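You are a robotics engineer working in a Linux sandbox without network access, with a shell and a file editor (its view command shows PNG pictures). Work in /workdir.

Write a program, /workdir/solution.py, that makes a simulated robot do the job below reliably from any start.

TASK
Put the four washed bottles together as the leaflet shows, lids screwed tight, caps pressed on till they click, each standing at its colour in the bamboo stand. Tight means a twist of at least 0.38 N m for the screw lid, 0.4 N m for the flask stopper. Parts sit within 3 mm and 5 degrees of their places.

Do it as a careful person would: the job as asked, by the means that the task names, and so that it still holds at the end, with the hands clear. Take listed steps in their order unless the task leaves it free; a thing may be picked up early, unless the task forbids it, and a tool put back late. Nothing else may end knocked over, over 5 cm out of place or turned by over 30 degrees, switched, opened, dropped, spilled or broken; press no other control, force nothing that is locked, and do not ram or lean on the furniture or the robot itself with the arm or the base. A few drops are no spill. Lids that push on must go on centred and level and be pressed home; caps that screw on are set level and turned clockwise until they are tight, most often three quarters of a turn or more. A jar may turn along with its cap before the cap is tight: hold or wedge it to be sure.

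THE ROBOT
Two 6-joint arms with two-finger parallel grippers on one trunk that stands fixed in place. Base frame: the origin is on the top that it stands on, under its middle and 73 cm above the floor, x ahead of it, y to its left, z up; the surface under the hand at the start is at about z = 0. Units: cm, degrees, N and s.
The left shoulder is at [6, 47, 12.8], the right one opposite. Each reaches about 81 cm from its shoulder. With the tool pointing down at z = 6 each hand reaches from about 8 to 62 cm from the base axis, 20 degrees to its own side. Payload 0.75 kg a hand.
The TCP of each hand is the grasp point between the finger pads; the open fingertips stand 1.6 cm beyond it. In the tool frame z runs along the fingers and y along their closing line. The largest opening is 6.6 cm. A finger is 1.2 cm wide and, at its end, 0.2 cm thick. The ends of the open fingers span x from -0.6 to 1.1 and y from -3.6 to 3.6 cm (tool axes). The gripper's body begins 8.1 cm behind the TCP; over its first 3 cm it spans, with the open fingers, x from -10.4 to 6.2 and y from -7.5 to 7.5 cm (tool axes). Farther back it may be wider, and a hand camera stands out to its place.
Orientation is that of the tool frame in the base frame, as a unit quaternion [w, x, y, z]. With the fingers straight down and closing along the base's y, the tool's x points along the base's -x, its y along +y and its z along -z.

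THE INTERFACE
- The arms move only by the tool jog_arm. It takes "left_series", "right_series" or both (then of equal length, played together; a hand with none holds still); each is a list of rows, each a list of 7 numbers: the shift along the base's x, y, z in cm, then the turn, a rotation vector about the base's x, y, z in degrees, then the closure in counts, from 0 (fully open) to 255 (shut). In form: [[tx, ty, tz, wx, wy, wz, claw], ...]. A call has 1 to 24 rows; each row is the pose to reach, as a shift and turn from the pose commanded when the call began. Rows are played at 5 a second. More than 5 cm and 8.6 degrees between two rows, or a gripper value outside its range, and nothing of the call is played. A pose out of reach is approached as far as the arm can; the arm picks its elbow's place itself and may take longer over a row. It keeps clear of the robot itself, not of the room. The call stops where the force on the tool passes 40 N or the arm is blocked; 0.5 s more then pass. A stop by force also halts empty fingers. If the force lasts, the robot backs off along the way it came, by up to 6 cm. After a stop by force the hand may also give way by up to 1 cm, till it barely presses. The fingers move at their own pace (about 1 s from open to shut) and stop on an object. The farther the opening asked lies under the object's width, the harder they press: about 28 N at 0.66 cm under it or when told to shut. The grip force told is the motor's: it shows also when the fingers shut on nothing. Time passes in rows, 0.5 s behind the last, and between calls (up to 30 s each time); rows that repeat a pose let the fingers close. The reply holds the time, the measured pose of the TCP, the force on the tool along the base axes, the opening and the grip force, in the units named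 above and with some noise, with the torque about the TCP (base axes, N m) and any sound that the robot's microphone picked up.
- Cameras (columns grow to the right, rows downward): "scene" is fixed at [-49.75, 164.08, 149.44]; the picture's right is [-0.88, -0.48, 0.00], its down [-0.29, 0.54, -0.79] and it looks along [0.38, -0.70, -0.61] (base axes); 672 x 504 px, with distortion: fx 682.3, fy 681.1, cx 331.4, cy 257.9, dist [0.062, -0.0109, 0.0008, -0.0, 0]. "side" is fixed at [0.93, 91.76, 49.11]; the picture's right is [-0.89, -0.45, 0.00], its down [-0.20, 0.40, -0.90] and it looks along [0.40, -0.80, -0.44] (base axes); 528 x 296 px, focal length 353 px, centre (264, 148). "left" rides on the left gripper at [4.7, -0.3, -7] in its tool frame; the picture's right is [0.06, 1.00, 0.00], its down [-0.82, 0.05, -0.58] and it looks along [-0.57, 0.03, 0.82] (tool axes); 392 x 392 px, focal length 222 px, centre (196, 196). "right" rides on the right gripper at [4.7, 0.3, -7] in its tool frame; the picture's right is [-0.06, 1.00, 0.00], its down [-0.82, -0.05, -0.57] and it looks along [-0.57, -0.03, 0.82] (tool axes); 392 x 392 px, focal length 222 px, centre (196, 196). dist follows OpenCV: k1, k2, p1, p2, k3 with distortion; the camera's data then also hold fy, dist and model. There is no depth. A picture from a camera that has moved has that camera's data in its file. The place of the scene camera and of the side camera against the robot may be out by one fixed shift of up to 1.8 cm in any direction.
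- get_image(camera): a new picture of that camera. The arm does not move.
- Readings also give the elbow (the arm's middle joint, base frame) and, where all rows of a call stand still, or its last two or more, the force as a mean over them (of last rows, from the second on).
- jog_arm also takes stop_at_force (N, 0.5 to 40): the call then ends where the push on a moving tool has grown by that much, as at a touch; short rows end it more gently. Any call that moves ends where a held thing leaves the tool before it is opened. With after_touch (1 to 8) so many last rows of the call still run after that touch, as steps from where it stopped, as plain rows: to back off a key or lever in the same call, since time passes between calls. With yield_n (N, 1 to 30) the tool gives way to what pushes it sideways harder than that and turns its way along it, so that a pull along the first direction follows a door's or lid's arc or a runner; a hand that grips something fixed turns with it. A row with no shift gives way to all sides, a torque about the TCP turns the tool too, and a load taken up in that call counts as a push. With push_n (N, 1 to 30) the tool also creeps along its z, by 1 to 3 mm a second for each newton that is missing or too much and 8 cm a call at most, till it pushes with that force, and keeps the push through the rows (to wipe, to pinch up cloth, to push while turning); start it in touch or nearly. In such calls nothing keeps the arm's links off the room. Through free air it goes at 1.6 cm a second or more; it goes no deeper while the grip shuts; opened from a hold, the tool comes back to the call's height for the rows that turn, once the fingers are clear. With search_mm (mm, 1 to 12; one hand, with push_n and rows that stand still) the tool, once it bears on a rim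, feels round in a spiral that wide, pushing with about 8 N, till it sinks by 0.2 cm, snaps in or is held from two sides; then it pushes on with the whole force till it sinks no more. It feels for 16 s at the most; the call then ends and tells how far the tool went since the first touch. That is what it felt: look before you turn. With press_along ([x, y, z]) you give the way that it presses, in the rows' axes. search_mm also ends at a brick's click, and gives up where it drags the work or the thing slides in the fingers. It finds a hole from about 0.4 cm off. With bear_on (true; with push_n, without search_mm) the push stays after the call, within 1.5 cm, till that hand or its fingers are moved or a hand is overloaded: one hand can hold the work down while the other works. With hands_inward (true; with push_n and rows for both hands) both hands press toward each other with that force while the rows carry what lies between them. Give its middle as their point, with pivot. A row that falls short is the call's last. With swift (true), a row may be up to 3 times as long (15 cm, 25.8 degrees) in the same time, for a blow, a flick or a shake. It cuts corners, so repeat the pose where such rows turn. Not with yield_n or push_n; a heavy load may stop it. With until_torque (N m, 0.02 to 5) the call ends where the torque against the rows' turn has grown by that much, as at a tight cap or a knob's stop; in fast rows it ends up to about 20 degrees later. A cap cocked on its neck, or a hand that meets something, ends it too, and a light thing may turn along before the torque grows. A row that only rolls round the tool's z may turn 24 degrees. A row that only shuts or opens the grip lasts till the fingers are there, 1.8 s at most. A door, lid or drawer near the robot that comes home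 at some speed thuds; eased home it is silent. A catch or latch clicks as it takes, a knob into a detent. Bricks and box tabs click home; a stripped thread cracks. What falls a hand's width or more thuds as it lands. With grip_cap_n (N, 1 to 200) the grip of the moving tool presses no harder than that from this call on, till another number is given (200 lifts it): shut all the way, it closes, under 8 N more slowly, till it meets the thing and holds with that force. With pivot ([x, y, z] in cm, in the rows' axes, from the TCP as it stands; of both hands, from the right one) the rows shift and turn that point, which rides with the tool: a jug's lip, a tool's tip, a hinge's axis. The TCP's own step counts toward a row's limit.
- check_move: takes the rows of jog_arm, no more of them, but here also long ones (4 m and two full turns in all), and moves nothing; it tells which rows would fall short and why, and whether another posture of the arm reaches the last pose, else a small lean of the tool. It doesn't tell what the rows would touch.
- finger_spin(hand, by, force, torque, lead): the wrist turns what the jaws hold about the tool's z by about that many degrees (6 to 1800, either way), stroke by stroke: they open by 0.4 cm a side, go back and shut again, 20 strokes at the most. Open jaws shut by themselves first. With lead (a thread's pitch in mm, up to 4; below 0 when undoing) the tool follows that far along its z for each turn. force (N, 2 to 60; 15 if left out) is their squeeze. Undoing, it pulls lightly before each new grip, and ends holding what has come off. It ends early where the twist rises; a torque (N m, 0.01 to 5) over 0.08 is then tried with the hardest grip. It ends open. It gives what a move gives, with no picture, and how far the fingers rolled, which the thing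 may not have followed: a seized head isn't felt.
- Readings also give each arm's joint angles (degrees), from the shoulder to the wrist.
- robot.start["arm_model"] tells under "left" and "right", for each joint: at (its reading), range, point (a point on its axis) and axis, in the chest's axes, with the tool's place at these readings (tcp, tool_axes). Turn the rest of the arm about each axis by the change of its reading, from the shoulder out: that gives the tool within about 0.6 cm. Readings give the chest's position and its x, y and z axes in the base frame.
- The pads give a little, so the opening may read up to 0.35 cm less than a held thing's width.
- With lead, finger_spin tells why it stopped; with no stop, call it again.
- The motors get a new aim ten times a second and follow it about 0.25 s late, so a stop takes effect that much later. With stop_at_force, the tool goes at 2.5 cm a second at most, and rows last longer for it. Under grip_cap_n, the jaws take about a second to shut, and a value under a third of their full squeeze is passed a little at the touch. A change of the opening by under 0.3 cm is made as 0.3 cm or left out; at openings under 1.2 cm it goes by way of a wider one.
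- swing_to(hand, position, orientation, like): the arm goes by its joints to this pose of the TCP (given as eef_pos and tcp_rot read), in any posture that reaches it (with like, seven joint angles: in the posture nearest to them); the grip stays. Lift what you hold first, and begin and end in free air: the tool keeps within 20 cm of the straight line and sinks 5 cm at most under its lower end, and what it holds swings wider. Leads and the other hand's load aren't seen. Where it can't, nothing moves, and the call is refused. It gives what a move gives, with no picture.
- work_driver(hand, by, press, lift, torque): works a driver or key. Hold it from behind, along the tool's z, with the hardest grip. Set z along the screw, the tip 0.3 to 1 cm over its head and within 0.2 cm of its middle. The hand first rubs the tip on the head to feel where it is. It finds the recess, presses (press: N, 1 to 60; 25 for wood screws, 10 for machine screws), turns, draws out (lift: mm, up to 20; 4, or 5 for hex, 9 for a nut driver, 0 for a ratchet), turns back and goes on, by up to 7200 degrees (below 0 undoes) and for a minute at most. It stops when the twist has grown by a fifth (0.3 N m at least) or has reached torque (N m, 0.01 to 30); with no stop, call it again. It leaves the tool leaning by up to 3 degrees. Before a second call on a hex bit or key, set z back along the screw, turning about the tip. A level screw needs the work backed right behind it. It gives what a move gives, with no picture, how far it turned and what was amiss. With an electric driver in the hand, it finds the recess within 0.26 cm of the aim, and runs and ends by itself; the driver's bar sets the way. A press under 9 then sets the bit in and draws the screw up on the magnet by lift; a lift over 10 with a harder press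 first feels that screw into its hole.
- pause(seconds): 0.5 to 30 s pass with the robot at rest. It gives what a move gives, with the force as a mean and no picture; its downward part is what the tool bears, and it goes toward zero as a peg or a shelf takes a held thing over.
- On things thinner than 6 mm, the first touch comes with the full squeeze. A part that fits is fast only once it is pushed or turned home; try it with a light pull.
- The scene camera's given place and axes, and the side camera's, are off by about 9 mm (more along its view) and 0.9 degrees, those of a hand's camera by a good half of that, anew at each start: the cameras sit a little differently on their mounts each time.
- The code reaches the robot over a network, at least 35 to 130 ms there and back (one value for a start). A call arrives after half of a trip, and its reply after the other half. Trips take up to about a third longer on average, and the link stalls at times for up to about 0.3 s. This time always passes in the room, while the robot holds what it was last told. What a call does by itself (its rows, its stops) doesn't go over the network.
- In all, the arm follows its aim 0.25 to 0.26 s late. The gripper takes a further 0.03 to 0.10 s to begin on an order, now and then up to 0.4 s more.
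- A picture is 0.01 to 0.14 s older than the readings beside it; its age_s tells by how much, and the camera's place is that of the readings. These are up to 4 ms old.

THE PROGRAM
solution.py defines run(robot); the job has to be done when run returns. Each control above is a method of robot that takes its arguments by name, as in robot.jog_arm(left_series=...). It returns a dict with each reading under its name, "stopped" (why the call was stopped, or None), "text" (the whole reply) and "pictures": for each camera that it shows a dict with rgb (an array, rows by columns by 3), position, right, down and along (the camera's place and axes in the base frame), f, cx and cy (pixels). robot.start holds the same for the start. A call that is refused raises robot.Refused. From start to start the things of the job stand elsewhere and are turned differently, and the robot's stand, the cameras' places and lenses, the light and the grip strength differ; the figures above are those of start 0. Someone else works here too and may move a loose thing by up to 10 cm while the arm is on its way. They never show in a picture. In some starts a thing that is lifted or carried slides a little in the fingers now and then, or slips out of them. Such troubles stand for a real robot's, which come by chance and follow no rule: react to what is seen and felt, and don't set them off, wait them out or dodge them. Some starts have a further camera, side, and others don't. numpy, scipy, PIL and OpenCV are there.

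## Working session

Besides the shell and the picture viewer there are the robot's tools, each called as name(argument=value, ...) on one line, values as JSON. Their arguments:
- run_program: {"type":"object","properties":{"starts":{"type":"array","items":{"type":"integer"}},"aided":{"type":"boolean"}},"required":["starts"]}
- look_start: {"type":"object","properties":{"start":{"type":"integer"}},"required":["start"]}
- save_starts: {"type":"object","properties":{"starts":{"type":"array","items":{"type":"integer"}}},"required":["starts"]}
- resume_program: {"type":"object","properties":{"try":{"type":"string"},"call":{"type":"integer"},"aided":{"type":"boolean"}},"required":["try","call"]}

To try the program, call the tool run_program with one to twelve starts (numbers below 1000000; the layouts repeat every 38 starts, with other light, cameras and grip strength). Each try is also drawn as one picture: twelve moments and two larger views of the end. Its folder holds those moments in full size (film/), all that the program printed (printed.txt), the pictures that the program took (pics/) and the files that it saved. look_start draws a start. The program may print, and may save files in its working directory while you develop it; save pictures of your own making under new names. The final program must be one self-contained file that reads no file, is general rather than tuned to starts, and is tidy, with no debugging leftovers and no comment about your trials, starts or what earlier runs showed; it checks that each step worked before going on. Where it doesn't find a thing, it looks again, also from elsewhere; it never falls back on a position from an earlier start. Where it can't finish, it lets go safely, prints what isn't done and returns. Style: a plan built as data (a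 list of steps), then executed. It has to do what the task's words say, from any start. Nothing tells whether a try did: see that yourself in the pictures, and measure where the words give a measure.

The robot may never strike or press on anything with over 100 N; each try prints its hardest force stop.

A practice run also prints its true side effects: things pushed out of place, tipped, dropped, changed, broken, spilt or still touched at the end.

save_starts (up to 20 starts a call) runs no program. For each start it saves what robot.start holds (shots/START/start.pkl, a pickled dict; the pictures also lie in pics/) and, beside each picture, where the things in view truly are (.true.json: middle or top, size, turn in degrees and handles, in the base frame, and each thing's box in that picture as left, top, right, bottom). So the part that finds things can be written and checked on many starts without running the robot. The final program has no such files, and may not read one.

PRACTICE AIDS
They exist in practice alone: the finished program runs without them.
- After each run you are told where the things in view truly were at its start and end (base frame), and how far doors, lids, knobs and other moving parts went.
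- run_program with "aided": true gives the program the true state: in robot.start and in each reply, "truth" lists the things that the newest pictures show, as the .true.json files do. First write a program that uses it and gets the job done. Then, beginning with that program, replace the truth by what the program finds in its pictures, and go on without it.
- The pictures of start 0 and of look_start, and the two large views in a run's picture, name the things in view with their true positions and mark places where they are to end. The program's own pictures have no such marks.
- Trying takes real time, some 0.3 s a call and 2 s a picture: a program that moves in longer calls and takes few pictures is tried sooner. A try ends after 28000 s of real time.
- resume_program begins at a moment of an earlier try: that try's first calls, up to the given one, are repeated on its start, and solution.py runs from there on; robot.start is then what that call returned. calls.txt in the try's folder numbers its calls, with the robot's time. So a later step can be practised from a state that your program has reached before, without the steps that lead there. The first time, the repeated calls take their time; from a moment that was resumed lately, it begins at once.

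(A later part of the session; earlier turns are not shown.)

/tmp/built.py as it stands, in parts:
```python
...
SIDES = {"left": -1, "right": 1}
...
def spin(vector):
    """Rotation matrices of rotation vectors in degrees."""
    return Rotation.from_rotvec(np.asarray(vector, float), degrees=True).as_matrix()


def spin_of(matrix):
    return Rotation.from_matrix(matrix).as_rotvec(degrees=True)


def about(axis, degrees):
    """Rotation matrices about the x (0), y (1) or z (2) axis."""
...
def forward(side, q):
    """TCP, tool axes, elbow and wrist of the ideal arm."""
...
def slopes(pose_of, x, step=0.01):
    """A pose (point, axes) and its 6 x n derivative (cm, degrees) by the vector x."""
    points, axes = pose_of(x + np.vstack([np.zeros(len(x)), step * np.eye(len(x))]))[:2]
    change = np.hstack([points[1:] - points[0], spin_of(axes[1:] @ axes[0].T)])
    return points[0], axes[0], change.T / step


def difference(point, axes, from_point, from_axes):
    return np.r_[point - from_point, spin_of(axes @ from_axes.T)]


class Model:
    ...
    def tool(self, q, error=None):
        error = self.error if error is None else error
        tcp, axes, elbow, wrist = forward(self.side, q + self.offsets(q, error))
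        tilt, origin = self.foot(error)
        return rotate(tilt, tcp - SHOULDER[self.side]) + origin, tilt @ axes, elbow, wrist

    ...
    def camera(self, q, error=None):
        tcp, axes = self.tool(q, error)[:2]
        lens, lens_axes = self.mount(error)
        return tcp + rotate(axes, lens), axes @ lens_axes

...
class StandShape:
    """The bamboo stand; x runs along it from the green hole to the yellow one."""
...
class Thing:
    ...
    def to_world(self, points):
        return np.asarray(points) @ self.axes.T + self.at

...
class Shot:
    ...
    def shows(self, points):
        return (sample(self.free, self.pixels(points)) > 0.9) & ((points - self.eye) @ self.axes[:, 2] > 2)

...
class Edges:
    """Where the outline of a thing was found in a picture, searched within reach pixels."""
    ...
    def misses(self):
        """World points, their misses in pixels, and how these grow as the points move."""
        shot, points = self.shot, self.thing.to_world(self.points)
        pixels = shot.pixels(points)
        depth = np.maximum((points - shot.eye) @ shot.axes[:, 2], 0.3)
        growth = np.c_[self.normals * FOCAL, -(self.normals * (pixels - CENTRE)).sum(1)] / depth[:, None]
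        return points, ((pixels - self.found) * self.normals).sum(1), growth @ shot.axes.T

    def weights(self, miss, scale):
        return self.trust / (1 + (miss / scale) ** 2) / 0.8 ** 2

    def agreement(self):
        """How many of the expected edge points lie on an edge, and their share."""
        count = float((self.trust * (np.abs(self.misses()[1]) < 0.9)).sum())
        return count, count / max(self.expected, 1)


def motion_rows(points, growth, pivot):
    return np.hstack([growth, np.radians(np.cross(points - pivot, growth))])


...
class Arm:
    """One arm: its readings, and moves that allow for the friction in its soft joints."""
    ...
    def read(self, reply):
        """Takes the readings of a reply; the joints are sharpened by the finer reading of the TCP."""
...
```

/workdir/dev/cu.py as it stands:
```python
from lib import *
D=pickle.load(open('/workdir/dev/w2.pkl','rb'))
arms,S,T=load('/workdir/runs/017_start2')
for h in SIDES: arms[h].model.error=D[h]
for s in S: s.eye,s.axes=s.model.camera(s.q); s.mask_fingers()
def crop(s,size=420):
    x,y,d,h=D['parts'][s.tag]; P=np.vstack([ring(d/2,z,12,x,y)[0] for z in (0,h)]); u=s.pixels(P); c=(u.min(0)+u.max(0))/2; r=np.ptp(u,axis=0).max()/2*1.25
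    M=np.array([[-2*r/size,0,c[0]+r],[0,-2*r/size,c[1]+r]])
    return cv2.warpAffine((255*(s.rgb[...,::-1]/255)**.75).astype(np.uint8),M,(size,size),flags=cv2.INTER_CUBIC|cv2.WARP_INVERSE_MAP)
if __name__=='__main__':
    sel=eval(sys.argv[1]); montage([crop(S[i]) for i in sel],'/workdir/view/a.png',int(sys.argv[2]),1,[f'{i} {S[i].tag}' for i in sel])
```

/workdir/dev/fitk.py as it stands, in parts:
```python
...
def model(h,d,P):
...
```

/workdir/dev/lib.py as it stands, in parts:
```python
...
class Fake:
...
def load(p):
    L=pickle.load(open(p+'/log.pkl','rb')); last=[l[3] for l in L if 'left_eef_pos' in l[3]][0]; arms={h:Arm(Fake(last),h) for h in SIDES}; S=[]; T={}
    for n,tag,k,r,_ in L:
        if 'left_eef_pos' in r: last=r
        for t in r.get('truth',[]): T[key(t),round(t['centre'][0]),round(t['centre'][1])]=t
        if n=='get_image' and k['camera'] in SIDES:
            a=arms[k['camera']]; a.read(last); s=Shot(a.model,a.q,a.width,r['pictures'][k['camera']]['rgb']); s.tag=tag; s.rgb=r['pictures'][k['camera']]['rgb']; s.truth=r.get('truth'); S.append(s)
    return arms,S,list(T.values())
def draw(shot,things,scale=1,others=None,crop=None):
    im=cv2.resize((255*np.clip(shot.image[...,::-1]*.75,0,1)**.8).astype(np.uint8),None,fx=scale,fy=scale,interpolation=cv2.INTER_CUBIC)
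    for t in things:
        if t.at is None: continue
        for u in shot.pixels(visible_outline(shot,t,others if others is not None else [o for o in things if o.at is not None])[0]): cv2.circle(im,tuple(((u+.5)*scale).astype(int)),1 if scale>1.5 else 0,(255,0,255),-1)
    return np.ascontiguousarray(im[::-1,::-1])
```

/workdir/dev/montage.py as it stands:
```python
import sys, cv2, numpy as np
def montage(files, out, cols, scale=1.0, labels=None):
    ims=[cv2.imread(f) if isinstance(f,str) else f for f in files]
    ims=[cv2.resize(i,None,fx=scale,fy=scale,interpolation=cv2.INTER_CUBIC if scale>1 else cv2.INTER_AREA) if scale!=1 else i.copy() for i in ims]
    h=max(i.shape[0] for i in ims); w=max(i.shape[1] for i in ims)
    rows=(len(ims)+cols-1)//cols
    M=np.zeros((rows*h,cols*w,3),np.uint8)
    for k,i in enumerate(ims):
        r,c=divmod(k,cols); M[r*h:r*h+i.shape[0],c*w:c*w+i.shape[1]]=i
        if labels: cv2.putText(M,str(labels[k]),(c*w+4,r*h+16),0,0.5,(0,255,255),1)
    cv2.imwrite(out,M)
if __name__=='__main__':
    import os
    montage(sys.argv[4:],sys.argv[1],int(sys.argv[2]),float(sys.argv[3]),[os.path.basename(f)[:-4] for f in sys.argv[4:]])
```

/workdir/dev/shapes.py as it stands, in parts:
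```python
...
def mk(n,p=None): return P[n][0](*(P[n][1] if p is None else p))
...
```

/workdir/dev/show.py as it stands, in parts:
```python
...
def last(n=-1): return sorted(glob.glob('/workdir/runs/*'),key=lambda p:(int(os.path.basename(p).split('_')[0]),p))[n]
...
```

View /workdir/view/a.png

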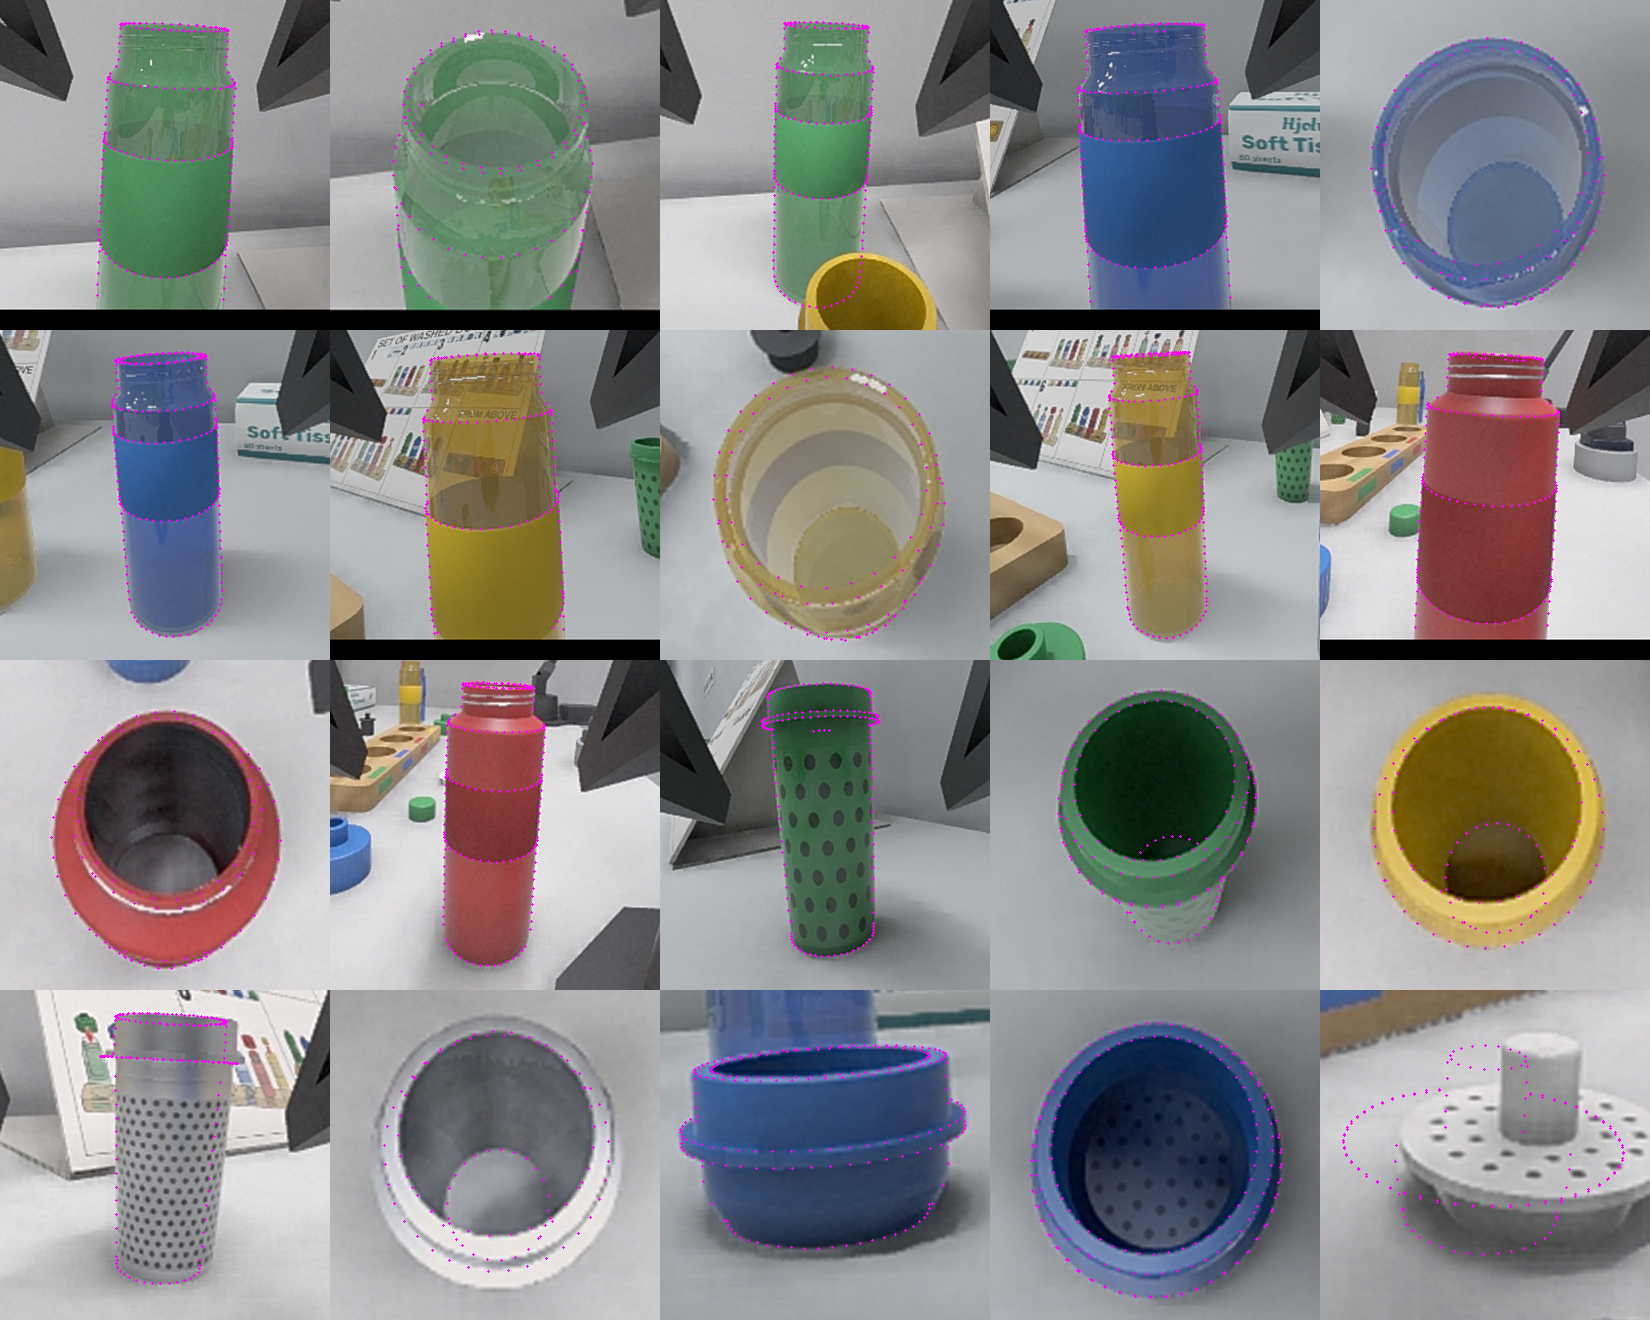

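View /workdir/view/b.png

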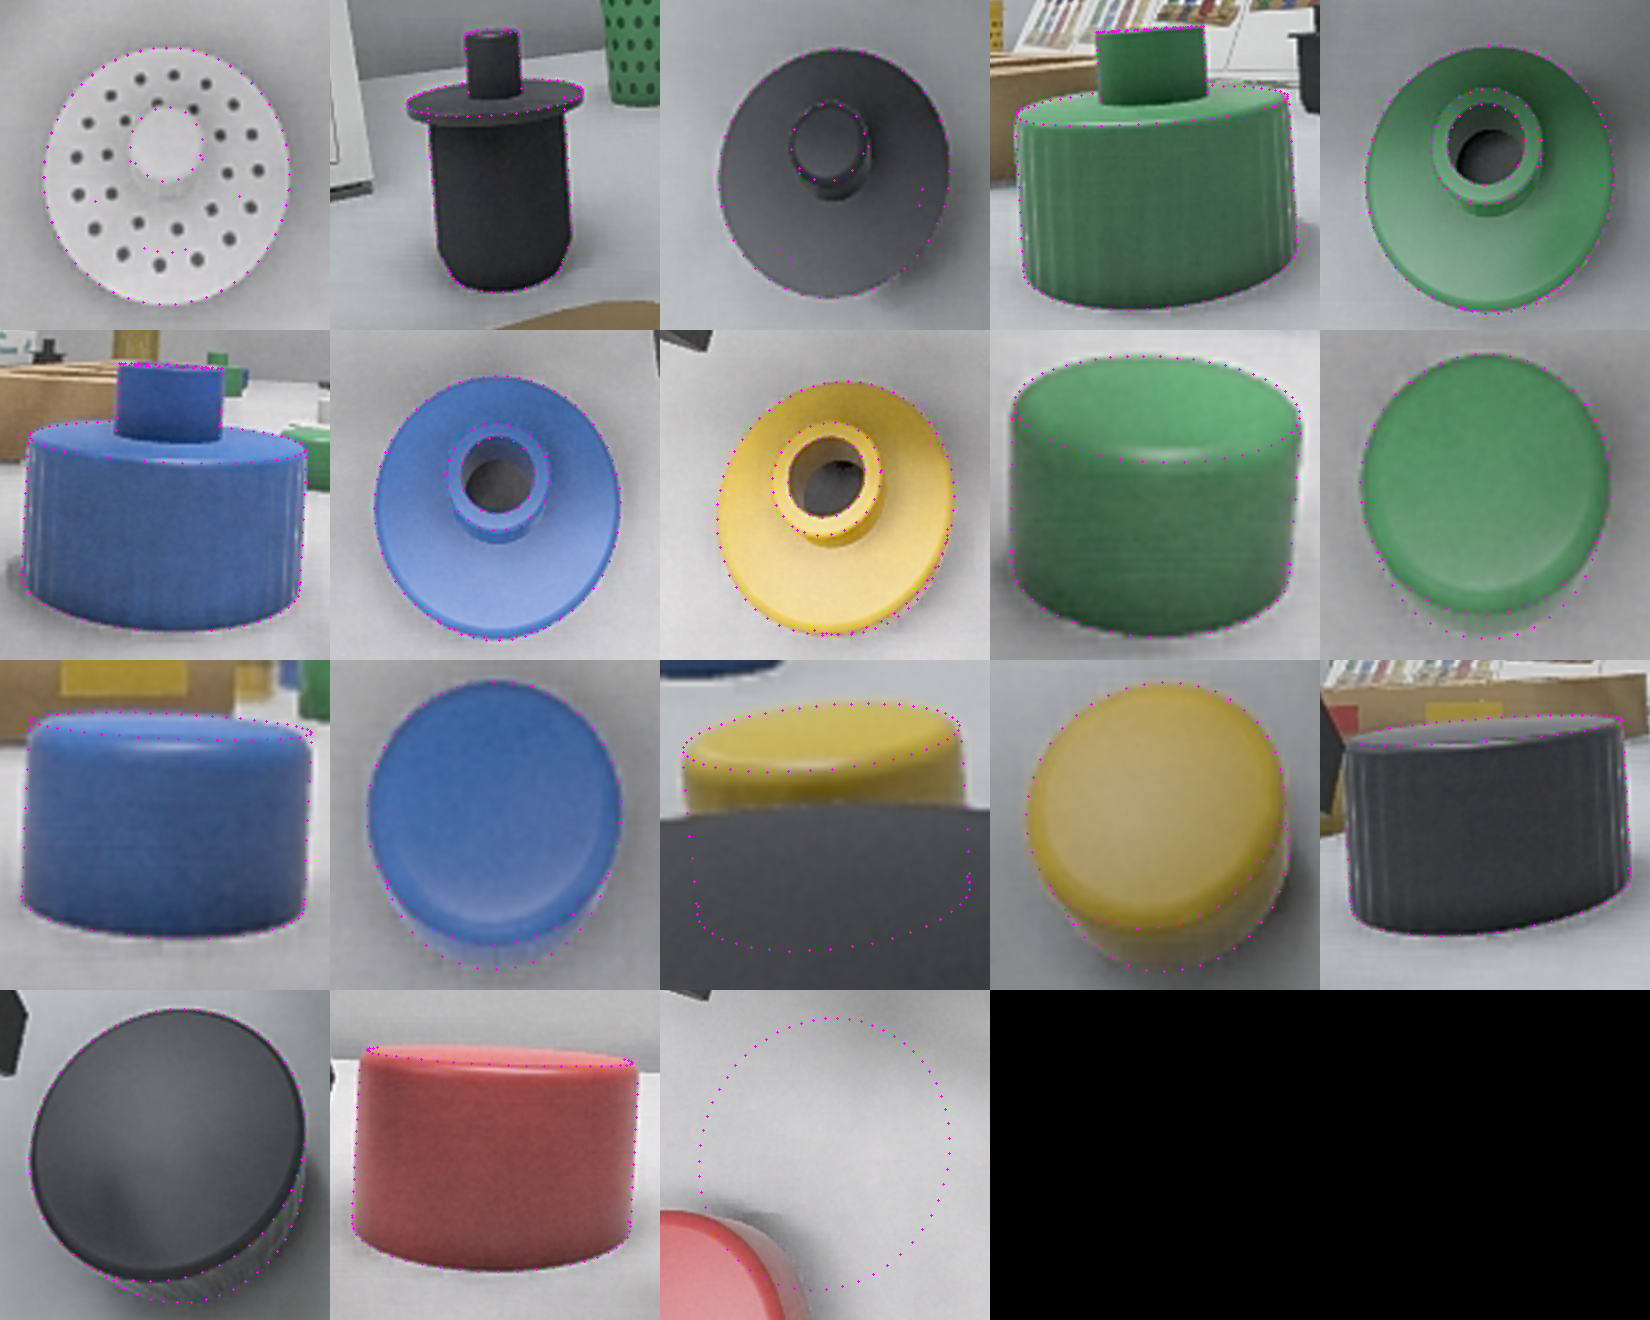

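```bash
cd /workdir; python3 - <<'E'
import sys; sys.path.insert(0,'dev')
from lib import *
L=pickle.load(open('runs/017_start2/log.pkl','rb'))
i=0
for n,tag,k,r,_ in L:
    if 'left_eef_pos' in r: last=r
    if n=='get_image':
        h=k['camera']; p=r['pictures'][h]; R=Rotation.from_quat(np.roll(last[h+'_tcp_rot'],-1)).as_matrix()
        loc=(np.array(p['position'])-last[h+'_eef_pos'])@R
        tr=[t['centre'] for t in r.get('truth',[]) if 'sieve' in t['name']]
        if i<22: print(i,tag,loc,p.get('age_s'),last['stopped'],last[h+'_contact_force'],tr if i in(2,3,4,5) else '')
        i+=1
print(p.keys(), r['text'])
E
cat runs/017_start2/printed.txt | tail -30 | cut -c1-200; ls runs/017_start2
```

```text
0 infuser bottle [ 4.71 -0.25 -7.01] 0.028 None [-4.6, 2.4, 1.1] 
1 infuser bottle [ 4.67 -0.24 -7.04] 0.029 None [-10.0, 2.2, -2.3] 
2 infuser bottle [ 4.75 -0.25 -7.05] 0.016 None [5.8, -2.2, -0.3] [[25.5, 11.2, 1.3]]
3 pip sieve [ 4.70 -0.25 -7.04] 0.035 None [1.2, -0.8, 3.6] [[25.5, 11.2, 1.3]]
4 pip sieve [ 4.72 -0.28 -7.11] 0.027 None [-3.4, 5.5, -0.5] [[25.5, 11.2, 1.3]]
5 wire mixing ball [ 4.81 -0.26 -7.03] 0.043 None [3.5, -5.3, -0.8] [[25.5, 11.2, 1.3]]
6 tea flask [ 4.71 -0.29 -7.08] 0.049 None [0.2, -1.1, 2.1] 
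7 tea flask [ 4.75 -0.30 -7.05] 0.019 None [4.5, -2.4, 1.3] 
8 tea flask [ 4.75 -0.27 -7.03] 0.03 None [1.2, -0.8, 1.6] 
9 tea basket [ 4.71 -0.27 -7.01] 0.029 None [0.7, 0.0, 2.6] 
10 tea basket [ 4.73 -0.27 -7.03] 0.047 None [-6.9, 4.1, -1.4] 
11 filter holder [ 4.74 -0.26 -7.08] 0.027 None [-9.9, 2.8, -2.8] 
12 spout cap g [ 4.76 -0.31 -7.03] 0.022 None [1.5, 1.3, 2.5] 
13 spout cap g [ 4.76 -0.33 -7.09] 0.016 None [-2.6, 4.8, -0.6] 
14 blue lid [ 4.71 -0.26 -7.02] 0.023 None [0.1, 0.5, 2.8] 
15 blue lid [ 4.77 -0.32 -7.05] 0.038 None [-1.2, 0.4, 1.6] 
16 spout cap b [ 4.75 -0.21 -7.04] 0.021 None [0.5, 0.9, 1.4] 
17 spout cap b [ 4.70 -0.34 -7.04] 0.046 None [-1.9, 7.4, -1.7] 
18 cup [ 4.69 -0.28 -7.00] 0.042 None [-3.3, -1.6, 2.1] 
19 cup [ 4.74 -0.24 -7.06] 0.028 None [-2.3, -0.9, 0.3] 
20 yellow lid [ 4.80 -0.29 -7.02] 0.045 None [5.6, 1.3, 1.0] 
21 fruit basket [ 4.74  0.31 -6.93] 0.047 None [1.2, -0.7, 0.7] 
dict_keys(['position', 'right', 'down', 'along', 'f', 'cx', 'cy', 'age_s', 'rgb']) t: 192.3
left_eef_pos: [24.14, 47.64, 33.66]
left_tcp_rot: [0.019, -0.015, 0.999, 0.028]
left_contact_force: [-0.1, 0.0, -0.1]
left_torque: [-0.01, -0.02, 0.03]
left_gripper_width: 6.6
left_finger_force: 0.0
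left_joint angles: [1.6, -30.5, 0.0, 97.1, -3.6, 111.5, 2.0]
left_elbow: [-4.11, 47.3, 41.7]
right_eef_pos: [23.99, -46.41, 33.42]
right_tcp_rot: [0.005, -0.001, 1.0, 0.01]
right_contact_force: [0.4, 0.8, -3.0]
right_torque: [-0.06, -0.19, -0.04]
right_gripper_width: 6.6
right_finger_force: 0.1
right_joint angles: [0.6, -30.0, 0.0, 97.3, 1.2, 112.2, 0.9]
right_elbow: [-3.9, -47.1, 41.82]
right joints allow a turn about the tool's z of: [170.0, -170.0]
chest position: [-0.02, -0.02, 12.79]
chest axes: [[1.0, 0.0, 0.0], [0.0, 1.0, 0.0], [0.0, 0.0, 1.0]]
1 0.0; 1 0.0; 
 infuser bottle 1 0.0; 2 0.09; 2 0.01; 
 pip sieve 2 0.07; 2 0.06; 
 wire mixing ball None 1.14; none 1 0.0; 
 tea flask 2 0.41; 2 0.06; 2 0.03; 
 tea basket 2 0.06; 3 0.85; 
 filter holder None 0.96; none 1 0.0; 
 spout cap g 2 0.09; 2 0.05; 
 blue lid 3 0.51; 2 0.14; 
 spout cap b 2 0.07; 3 0.14; 
 cup 4 0.6; 4 0.37; 
 yellow lid None 0.52; none 1 0.0; 1 0.0; 
 fruit basket 2 0.21; 3 0.12; 
 mixer bottle 2 0.34; 2 0.12; 1 0.0; 
 strainer 2 0.1; 3 0.12; 
 filter bottle 2 0.12; 2 0.14; 1 0.0; 
 carbon filter 3 0.43; 2 0.04; 
 green lid 4 0.66; 3 0.13; 
 yellow cap 3 0.09; 3 0.12; 
 stopper 2 0.06; 2 0.07; 1 0.0; 
calls.txt
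film
film.png
log.pkl
pics
printed.txt
solution.py
```

```bash
cd /workdir; python3 - <<'E'
import sys; sys.path.insert(0,'dev')
from lib import *
L=pickle.load(open('runs/017_start2/log.pkl','rb'))
r=[l[3] for l in L if l[0]=='get_image'][3]; p=r['pictures']['left']; print(r['text']); print({k:v for k,v in p.items() if k!='rgb'})
arms,S,T=load('runs/017_start2')
for i,s in enumerate(S): print(i,s.tag,s.q)
for st in (0,1,5,9):
    d=pickle.load(open(f'shots/{st}/start.pkl','rb'))
    for h in SIDES:
        p=d['pictures'][h]; a=Arm(Fake(d),h); t,R=forward(h,a.q)[:2]; A=np.c_[p['right'],p['down'],p['along']]
        print(st,h,((np.array(p['position'])-t)@R).round(3).tolist(),spin_of(R.T@A@a.model.lens_axes.T).round(3).tolist(),p['f'],p['cx'])
E
```

```text
taken
{'position': array([ 19.86,  19.93,   5.55]), 'right': array([ 0.88,  0.48, -0.03]), 'down': array([ 0.10, -0.12,  0.99]), 'along': array([ 0.47, -0.87, -0.15]), 'f': 222.3, 'cx': 196.0, 'cy': 196.0, 'age_s': 0.035}
0 infuser bottle [13.42 19.14 95.80 -4.19  9.89  2.21]
1 infuser bottle [13.10 37.45 43.21 -3.10 68.33  1.11]
2 infuser bottle [ 13.51   9.18 104.21  -4.38  20.81   1.92]
3 pip sieve [ 62.27   2.36 142.84  -4.99 -11.50   3.11]
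4 pip sieve [62.37 18.68 95.92 -3.49 64.50  1.00]
5 wire mixing ball [ 63.61   2.77 115.85  -3.59  60.45   1.81]
6 tea flask [ -37.87  -23.19  144.89   35.69   97.43 -136.69]
7 tea flask [ 31.38 -34.00 124.26  -3.52  88.92   1.29]
8 tea flask [ -46.10  -20.82  136.04   24.68   99.03 -140.79]
9 tea basket [  9.00   6.88 138.43 -68.90 -32.60  41.00]
10 tea basket [24.30 23.24 78.94 -3.70 76.85  1.41]
11 filter holder [15.02 42.09 45.00 -3.70 92.11 20.70]
12 spout cap g [  25.50    0.03  143.42   64.20   37.09 -118.49]
13 spout cap g [ 49.47   6.07 115.72  -3.42  56.91   1.00]
14 blue lid [ -13.81    9.68  138.04   56.51   65.81 -143.69]
15 blue lid [ 27.90  -1.26 118.59  -3.29  62.10   0.80]
16 spout cap b [ 85.33  17.58 131.53  52.12 -32.90 -30.38]
17 spout cap b [73.07 30.44 77.42 -3.62 70.93  1.79]
18 cup [-37.26  -1.10 156.78 -66.03 -41.03  28.40]
19 cup [-13.33  10.19 107.02  -3.40  61.80   1.31]
20 yellow lid [ -6.38 -23.10 140.41  -3.80  62.08   1.70]
21 fruit basket [   0.23   28.55   98.03   74.81   46.53 -110.39]
22 fruit basket [18.41 41.90 41.64  1.00 85.84 -0.61]
23 mixer bottle [ 16.11 -26.73 150.43   9.71   1.31  -9.19]
24 mixer bottle [15.83  6.37 87.49  0.71 85.40 -0.80]
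25 mixer bottle [ 16.00 -42.60 150.25   0.59  27.42   0.19]
26 strainer [ 78.55  -1.71 157.98 -71.47  59.34 151.61]
27 strainer [ 26.91  -6.81 127.91   0.92  58.39  -0.19]
28 filter bottle [ 32.52 -21.01 141.72   7.00   4.40  -6.80]
29 filter bottle [32.89 13.89 73.64  1.01 92.02 -0.78]
30 filter bottle [ 31.50 -33.83 144.72   4.20  24.42  -4.30]
31 carbon filter [ 58.06  31.37  92.72 -56.79  63.52 113.50]
32 carbon filter [35.42 41.07 52.13  1.00 86.54 -1.00]
33 green lid [ 42.40  -8.42 163.41  -1.09 -30.42   0.61]
34 green lid [  42.00    6.73  107.90    1.30   65.22   37.80]
35 yellow cap [ 65.78  -7.24 156.34  -3.19 -14.20   2.60]
36 yellow cap [ 66.89   7.68 112.31   0.70  59.60  -0.49]
37 stopper [118.77  -2.52 158.93 -69.60  59.34 151.81]
38 stopper [ 64.31  -6.52 128.54   1.02  57.43  -0.89]
0 left [4.738, -0.227, -7.063] [-0.017, -0.043, 0.086] 222.3 196.0
0 right [4.767, 0.31, -6.988] [-0.081, 0.007, -0.015] 222.3 196.0
1 left [4.748, -0.296, -7.02] [-0.055, -0.027, -0.014] 222.3 196.0
1 right [4.789, 0.235, -6.971] [0.003, -0.09, -0.027] 222.3 196.0
5 left [4.761, -0.291, -7.065] [-0.093, -0.12, 0.011] 222.3 196.0
5 right [4.819, 0.254, -6.976] [-0.099, -0.052, -0.034] 222.3 196.0
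9 left [4.776, -0.262, -7.043] [0.048, -0.048, -0.097] 222.3 196.0
9 right [4.791, 0.259, -6.993] [-0.073, -0.025, -0.036] 222.3 196.0
```

```bash
cd /workdir; cat > /tmp/v.py <<'E'
import sys; sys.path.insert(0,'/workdir/dev')
from shapes import *
at=pickle.load(open('/tmp/at.pkl','rb'))
th=[Thing('stand','wood',StandShape(),*D['stand'])]+[Thing(n,'',mk(n),at[n]) for n in P]
montage([draw(S[i],th,2) for i in (3,19)],'/workdir/view/a.png',2)
L=pickle.load(open('runs/017_start2/log.pkl','rb'))
r=[l[3] for l in L if l[0]=='get_image'][3]; p=r['pictures']['left']; print([p[k].tolist() for k in ('position','right','along')])
E
python3 /tmp/v.py
```

```text
[[19.86, 19.93, 5.55], [0.8791, 0.4756, -0.0311], [0.4665, -0.8721, -0.1479]]
```

View /workdir/view/a.png

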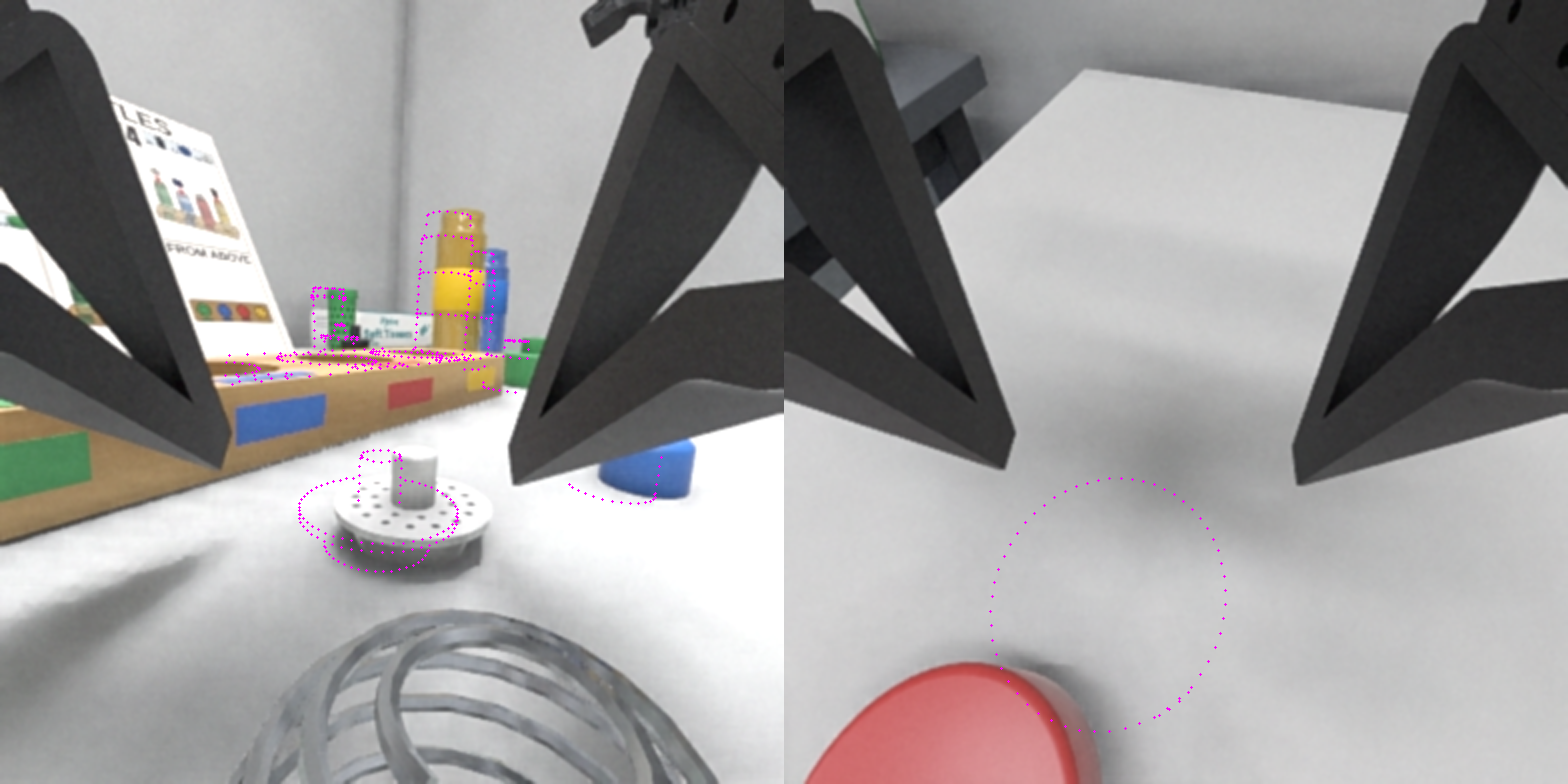

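```bash
cd /workdir; cat > /tmp/v.py <<'E'
import sys; sys.path.insert(0,'/workdir/dev')
from shapes import *
at=pickle.load(open('/tmp/at.pkl','rb'))
th=[Thing('stand','wood',StandShape(),*D['stand'])]+[Thing(n,'',mk(n),at[n]) for n in P if n not in('cup',)]
def camfit(s,th,reaches=(18,12,8,5,3,2,1.5)):
    w=s.model.tool(s.q)[3]; used=np.zeros(6); sg=np.array([.5,.5,.5,2,2,2])
    for reach in reaches:
        F=[Edges(s,t,th,reach) for t in th if s.shows(t.to_world([[0,0,0],[0,0,t.shape.height],[8,0,3],[-8,0,3]])).any()]
        for _ in range(3):
            A=np.diag(sg**-2.); b=used/sg**2
            for e in F:
                p,m,g=e.misses(); J=-motion_rows(p,g,w); W=J.T*e.weights(m,reach/3.5); A+=W@J; b=b+W@m
            d=-np.linalg.solve(A,b); used+=d; R=spin(d[3:]); s.eye=w+R@(s.eye-w)+d[:3]; s.axes=R@s.axes; w=w+d[:3]
    return used,sum(e.agreement()[0] for e in F),sum(e.expected for e in F),np.sqrt(np.diag(np.linalg.inv(A)))
for i,s in enumerate(S):
    u,a,e,sd=camfit(s,th); R=s.model.tool(s.q)[1]; hd=about(2,SIDES[s.model.side]*s.q[0])
    print(i,s.q.round(0).astype(int),'shift',u[:3]@hd,'turn',u[3:]@hd,int(a),e,sd[[0,3]])
print(D['left'],D['right'])
E
python3 /tmp/v.py
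```

```text
0 [13 19 96 -4 10  2] shift [ 0.05 -0.03 -0.42] turn [-0.18 -0.43 -0.17] 139 185 [ 0.12  0.12]
1 [13 37 43 -3 68  1] shift [ 0.31  0.02  0.04] turn [-0.18  0.19  0.09] 75 122 [ 0.13  0.18]
2 [ 14   9 104  -4  21   2] shift [ 0.36  0.19 -0.10] turn [-0.30  0.25 -0.34] 207 286 [ 0.04  0.13]
3 [ 62   2 143  -5 -11   3] shift [ 0.43 -1.20 -1.09] turn [ 2.61 -1.10  2.47] 247 532 [ 0.04  0.07]
4 [62 19 96 -3 64  1] shift [-0.09  0.10  0.05] turn [ 0.13  0.10 -0.11] 362 445 [ 0.04  0.04]
5 [ 64   3 116  -4  60   2] shift [-0.11  0.18 -0.07] turn [ 0.07 -0.07 -0.31] 392 495 [ 0.04  0.04]
6 [ -38  -23  145   36   97 -137] shift [ 0.71 -0.21 -0.05] turn [ 0.10  0.22 -0.70] 505 614 [ 0.02  0.04]
7 [ 31 -34 124  -4  89   1] shift [ 0.24  0.36  0.08] turn [-0.17  0.10 -0.32] 353 489 [ 0.02  0.07]
8 [ -46  -21  136   25   99 -141] shift [ 0.77 -0.22 -0.11] turn [ 0.17  0.21 -0.65] 549 702 [ 0.03  0.03]
9 [  9   7 138 -69 -33  41] shift [ 0.42  0.22 -0.22] turn [ 0.07 -0.17 -0.33] 150 207 [ 0.05  0.23]
10 [24 23 79 -4 77  1] shift [ 2.34  1.68  2.19] turn [-3.43  5.86 -1.33] 91 251 [ 0.14  0.24]
11 [15 42 45 -4 92 21] shift [ 1.10  0.23  0.47] turn [-0.97  2.73  0.34] 153 349 [ 0.08  0.14]
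12 [  25    0  143   64   37 -118] shift [ 0.35  0.35 -0.05] turn [-0.07 -0.08 -0.68] 487 640 [ 0.03  0.04]
13 [ 49   6 116  -3  57   1] shift [-0.01  0.14 -0.20] turn [-0.03 -0.41 -0.72] 236 277 [ 0.05  0.06]
14 [ -14   10  138   57   66 -144] shift [ 0.67  0.31 -0.73] turn [-1.50  0.43 -0.56] 234 415 [ 0.04  0.05]
15 [ 28  -1 119  -3  62   1] shift [ 0.23  0.25  0.03] turn [-0.15  0.06 -0.41] 324 415 [ 0.03  0.13]
16 [ 85  18 132  52 -33 -30] shift [-0.19  0.24 -0.14] turn [-0.26  0.21 -0.63] 363 456 [ 0.03  0.06]
17 [73 30 77 -4 71  2] shift [-0.05  0.18  0.16] turn [-0.07  0.26 -0.34] 236 316 [ 0.04  0.08]
18 [-37  -1 157 -66 -41  28] shift [ 0.03 -0.01 -0.06] turn [ 0.39 -0.14  0.33] 10 11 [ 0.49  1.43]
19 [-13  10 107  -3  62   1] shift [ 0.00  0.00  0.00] turn [ 0.00  0.00  0.00] 0 0 [ 0.50  2.00]
20 [ -6 -23 140  -4  62   2] shift [-0.24  0.06  0.09] turn [-0.02 -0.62  1.75] 106 131 [ 0.13  0.30]
21 [   0   29   98   75   47 -110] shift [-0.32  0.60  0.46] turn [-1.14  0.50 -1.51] 113 202 [ 0.06  0.13]
22 [18 42 42  1 86 -1] shift [-0.15 -0.22  0.07] turn [ 0.68 -0.42 -0.15] 130 152 [ 0.09  0.16]
23 [ 16 -27 150  10   1  -9] shift [-0.43  0.59 -0.51] turn [-0.65 -0.86 -1.05] 153 231 [ 0.06  0.09]
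24 [16  6 87  1 85 -1] shift [-0.04  0.41  0.11] turn [-0.55 -0.02 -0.05] 226 290 [ 0.03  0.10]
25 [ 16 -43 150   1  27   0] shift [-0.58  0.47 -0.55] turn [-0.35 -0.95 -0.50] 212 292 [ 0.07  0.09]
26 [ 79  -2 158 -71  59 152] shift [ 0.09  0.06  0.01] turn [-0.03 -0.13 -0.07] 366 498 [ 0.02  0.07]
27 [ 27  -7 128   1  58   0] shift [ 0.57  0.00  0.26] turn [ 0.56  2.09 -0.74] 166 345 [ 0.06  0.11]
28 [ 33 -21 142   7   4  -7] shift [-0.32 -0.03 -0.38] turn [ 0.08 -0.57  0.07] 237 340 [ 0.02  0.06]
29 [33 14 74  1 92 -1] shift [-0.02  0.12  0.02] turn [-0.10  0.05 -0.19] 246 335 [ 0.03  0.05]
30 [ 32 -34 145   4  24  -4] shift [-0.19  0.12 -0.39] turn [ 0.22 -0.42 -0.19] 395 551 [ 0.04  0.03]
31 [ 58  31  93 -57  64 114] shift [-0.04  0.07  0.52] turn [ 0.75 -0.03  0.19] 194 242 [ 0.06  0.15]
32 [35 41 52  1 87 -1] shift [-0.05  0.21  0.34] turn [-0.46 -0.11 -0.90] 73 94 [ 0.30  0.30]
33 [ 42  -8 163  -1 -30   1] shift [ 0.03 -0.07 -0.04] turn [ 0.14  0.05  0.25] 344 513 [ 0.02  0.04]
34 [  42    7  108    1   65   38] shift [-0.20  0.25 -0.21] turn [-0.40 -0.62 -0.24] 193 322 [ 0.05  0.09]
35 [ 66  -7 156  -3 -14   3] shift [ 0.03  0.05 -0.10] turn [-0.20  0.01 -0.11] 417 595 [ 0.03  0.03]
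36 [  67    8  112    1   60    0] shift [ 0.09 -0.05  0.04] turn [ 0.08  0.23 -0.38] 320 371 [ 0.03  0.04]
37 [119  -3 159 -70  59 152] shift [ 0.01 -0.13 -0.21] turn [-0.31  0.09  0.02] 415 540 [ 0.02  0.03]
38 [ 64  -7 129   1  57  -1] shift [ 0.05 -0.05 -0.04] turn [ 0.15  0.10 -0.30] 358 418 [ 0.03  0.04]
[-1.33 -0.45  0.13  3.58  1.19 -1.55  0.12 -0.06 -0.05 -0.41  0.22  0.02  0.16 -0.13  0.14 -0.57 -0.70 -0.05  0.08  0.30] [ 0.49  0.23 -0.13 -1.08  0.08  0.50  0.07  0.02  0.03  0.06 -0.09 -0.02 -0.16 -0.13 -0.14 -0.74  0.18 -0.26 -0.28  0.23]
```

```bash
cd /workdir; cat >> /tmp/v.py <<'E'
E
python3 - <<'E'
src=open('/tmp/v.py').read().split('for i,s in enumerate(S)')[0]
exec(src)
s=S[3]; rng=np.random.default_rng(0); out=[]
for k in range(40):
    dq=rng.normal(size=6)*[1.2,.3,.3,2,.5,1]; s.eye,s.axes=s.model.camera(s.q+dq); u,a,e,sd=camfit(s,th,(6,4,3,2,1.5)); out.append((a,e,s.eye.copy(),s.axes.copy()))
out.sort(key=lambda o:-o[0])
for a,e,eye,ax in out[:4]:
    p,R,J=slopes(lambda q:s.model.camera(q),s.q); d=difference(eye,ax,p,R); w=np.array([10,10,10,3,3,3.])
    x=np.linalg.solve((J.T*w*w)@J+np.eye(6)*.05,(J.T*w*w)@d); print(int(a),e,d,'dq',x,'res',d-J@x)
L=pickle.load(open('runs/017_start2/log.pkl','rb')); i=0
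for n,tag,k,r,_ in L:
    if n=='get_image':
        i+=1
        if i>=3: print('img')
    elif 3<=i<=4: print(len(k['left_series']),r['t'],r['left_joint angles'],r['left_contact_force'],r['left_torque'],r['left_elbow'])
    if i>4: break
E
```

```text
426 539 [ 0.51  0.26 -0.16  0.52 -0.85  1.26] dq [-0.83  0.29  0.04  3.82 -0.26 -4.12] res [-0.03 -0.02 -0.00  0.12 -0.23  0.19]
418 539 [ 0.51  0.26 -0.16  0.51 -0.84  1.25] dq [-0.84  0.29  0.04  3.76 -0.28 -4.07] res [-0.03 -0.02 -0.00  0.12 -0.23  0.19]
338 546 [ 0.91  0.14 -0.19  0.47 -0.84  0.92] dq [-1.45  0.79 -0.54  1.01 -0.25 -2.04] res [-0.01 -0.01 -0.00  0.05 -0.09  0.07]
297 539 [-0.24 -0.54 -0.07  0.58 -0.70  2.36] dq [  1.33   0.63  -0.72  12.78   0.31 -10.48] res [-0.09 -0.05 -0.00  0.36 -0.68  0.58]
img
16 20.4 [62.3, 2.4, 0.0, 142.8, -5.0, -11.5, 3.1] [1.2, -0.8, 3.6] [0.14, 0.0, 0.0] [9.31, 40.61, 42.49]
img
11 23.6 [62.4, 18.7, 0.0, 95.9, -3.5, 64.5, 1.0] [-3.4, 5.5, -0.5] [-0.17, -0.06, 0.0] [13.11, 33.5, 39.29]
img
```

```bash
cd /workdir; for d in runs/015* runs/016* runs/017*; do echo $d $(stat -c '%y' $d/solution.py | cut -c12-19) $(stat -c '%y' $d/log.pkl | cut -c12-19) $(stat -c '%y' $d/film.png | cut -c12-19) $(tail -1 $d/calls.txt | cut -c1-60); done; nproc; python3 - <<'E'
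import sys; sys.path.insert(0,'dev')
from lib import *
L=pickle.load(open('runs/017_start2/log.pkl','rb'))
print(len(L),sum(l[0]=='get_image' for l in L))
E
```

```text
runs/015_start0 23:53:44 23:54:40 00:00:00 53 73.0 s get_image
runs/015_start2 23:53:44 23:54:39 00:00:00 51 72.5 s get_image
runs/016_start1 23:56:02 23:57:02 00:00:00 53 71.8 s get_image
runs/016_start10 23:55:24 23:56:26 00:00:00 53 67.3 s get_image
runs/016_start11 23:56:04 23:56:59 00:00:00 53 66.9 s get_image
runs/016_start12 23:55:38 23:56:40 00:00:00 53 68.1 s get_image
runs/016_start13 23:55:43 23:56:42 00:00:00 53 65.2 s get_image
runs/016_start3 23:55:49 23:56:49 00:00:00 53 67.5 s get_image
runs/016_start4 23:55:25 23:56:29 00:00:00 53 67.4 s get_image
runs/016_start5 23:55:32 23:56:33 00:00:00 53 65.4 s get_image
runs/016_start6 23:55:57 23:56:53 00:00:00 53 67.0 s get_image
runs/016_start7 23:55:42 23:56:40 00:00:00 53 63.8 s get_image
runs/016_start8 23:55:19 23:56:24 00:00:00 53 69.2 s get_image
runs/016_start9 23:55:26 23:56:32 00:00:00 53 68.1 s get_image
runs/017_start2 00:04:48 00:07:14 00:00:00 88 192.3 s jog_arm
2
88 39
```

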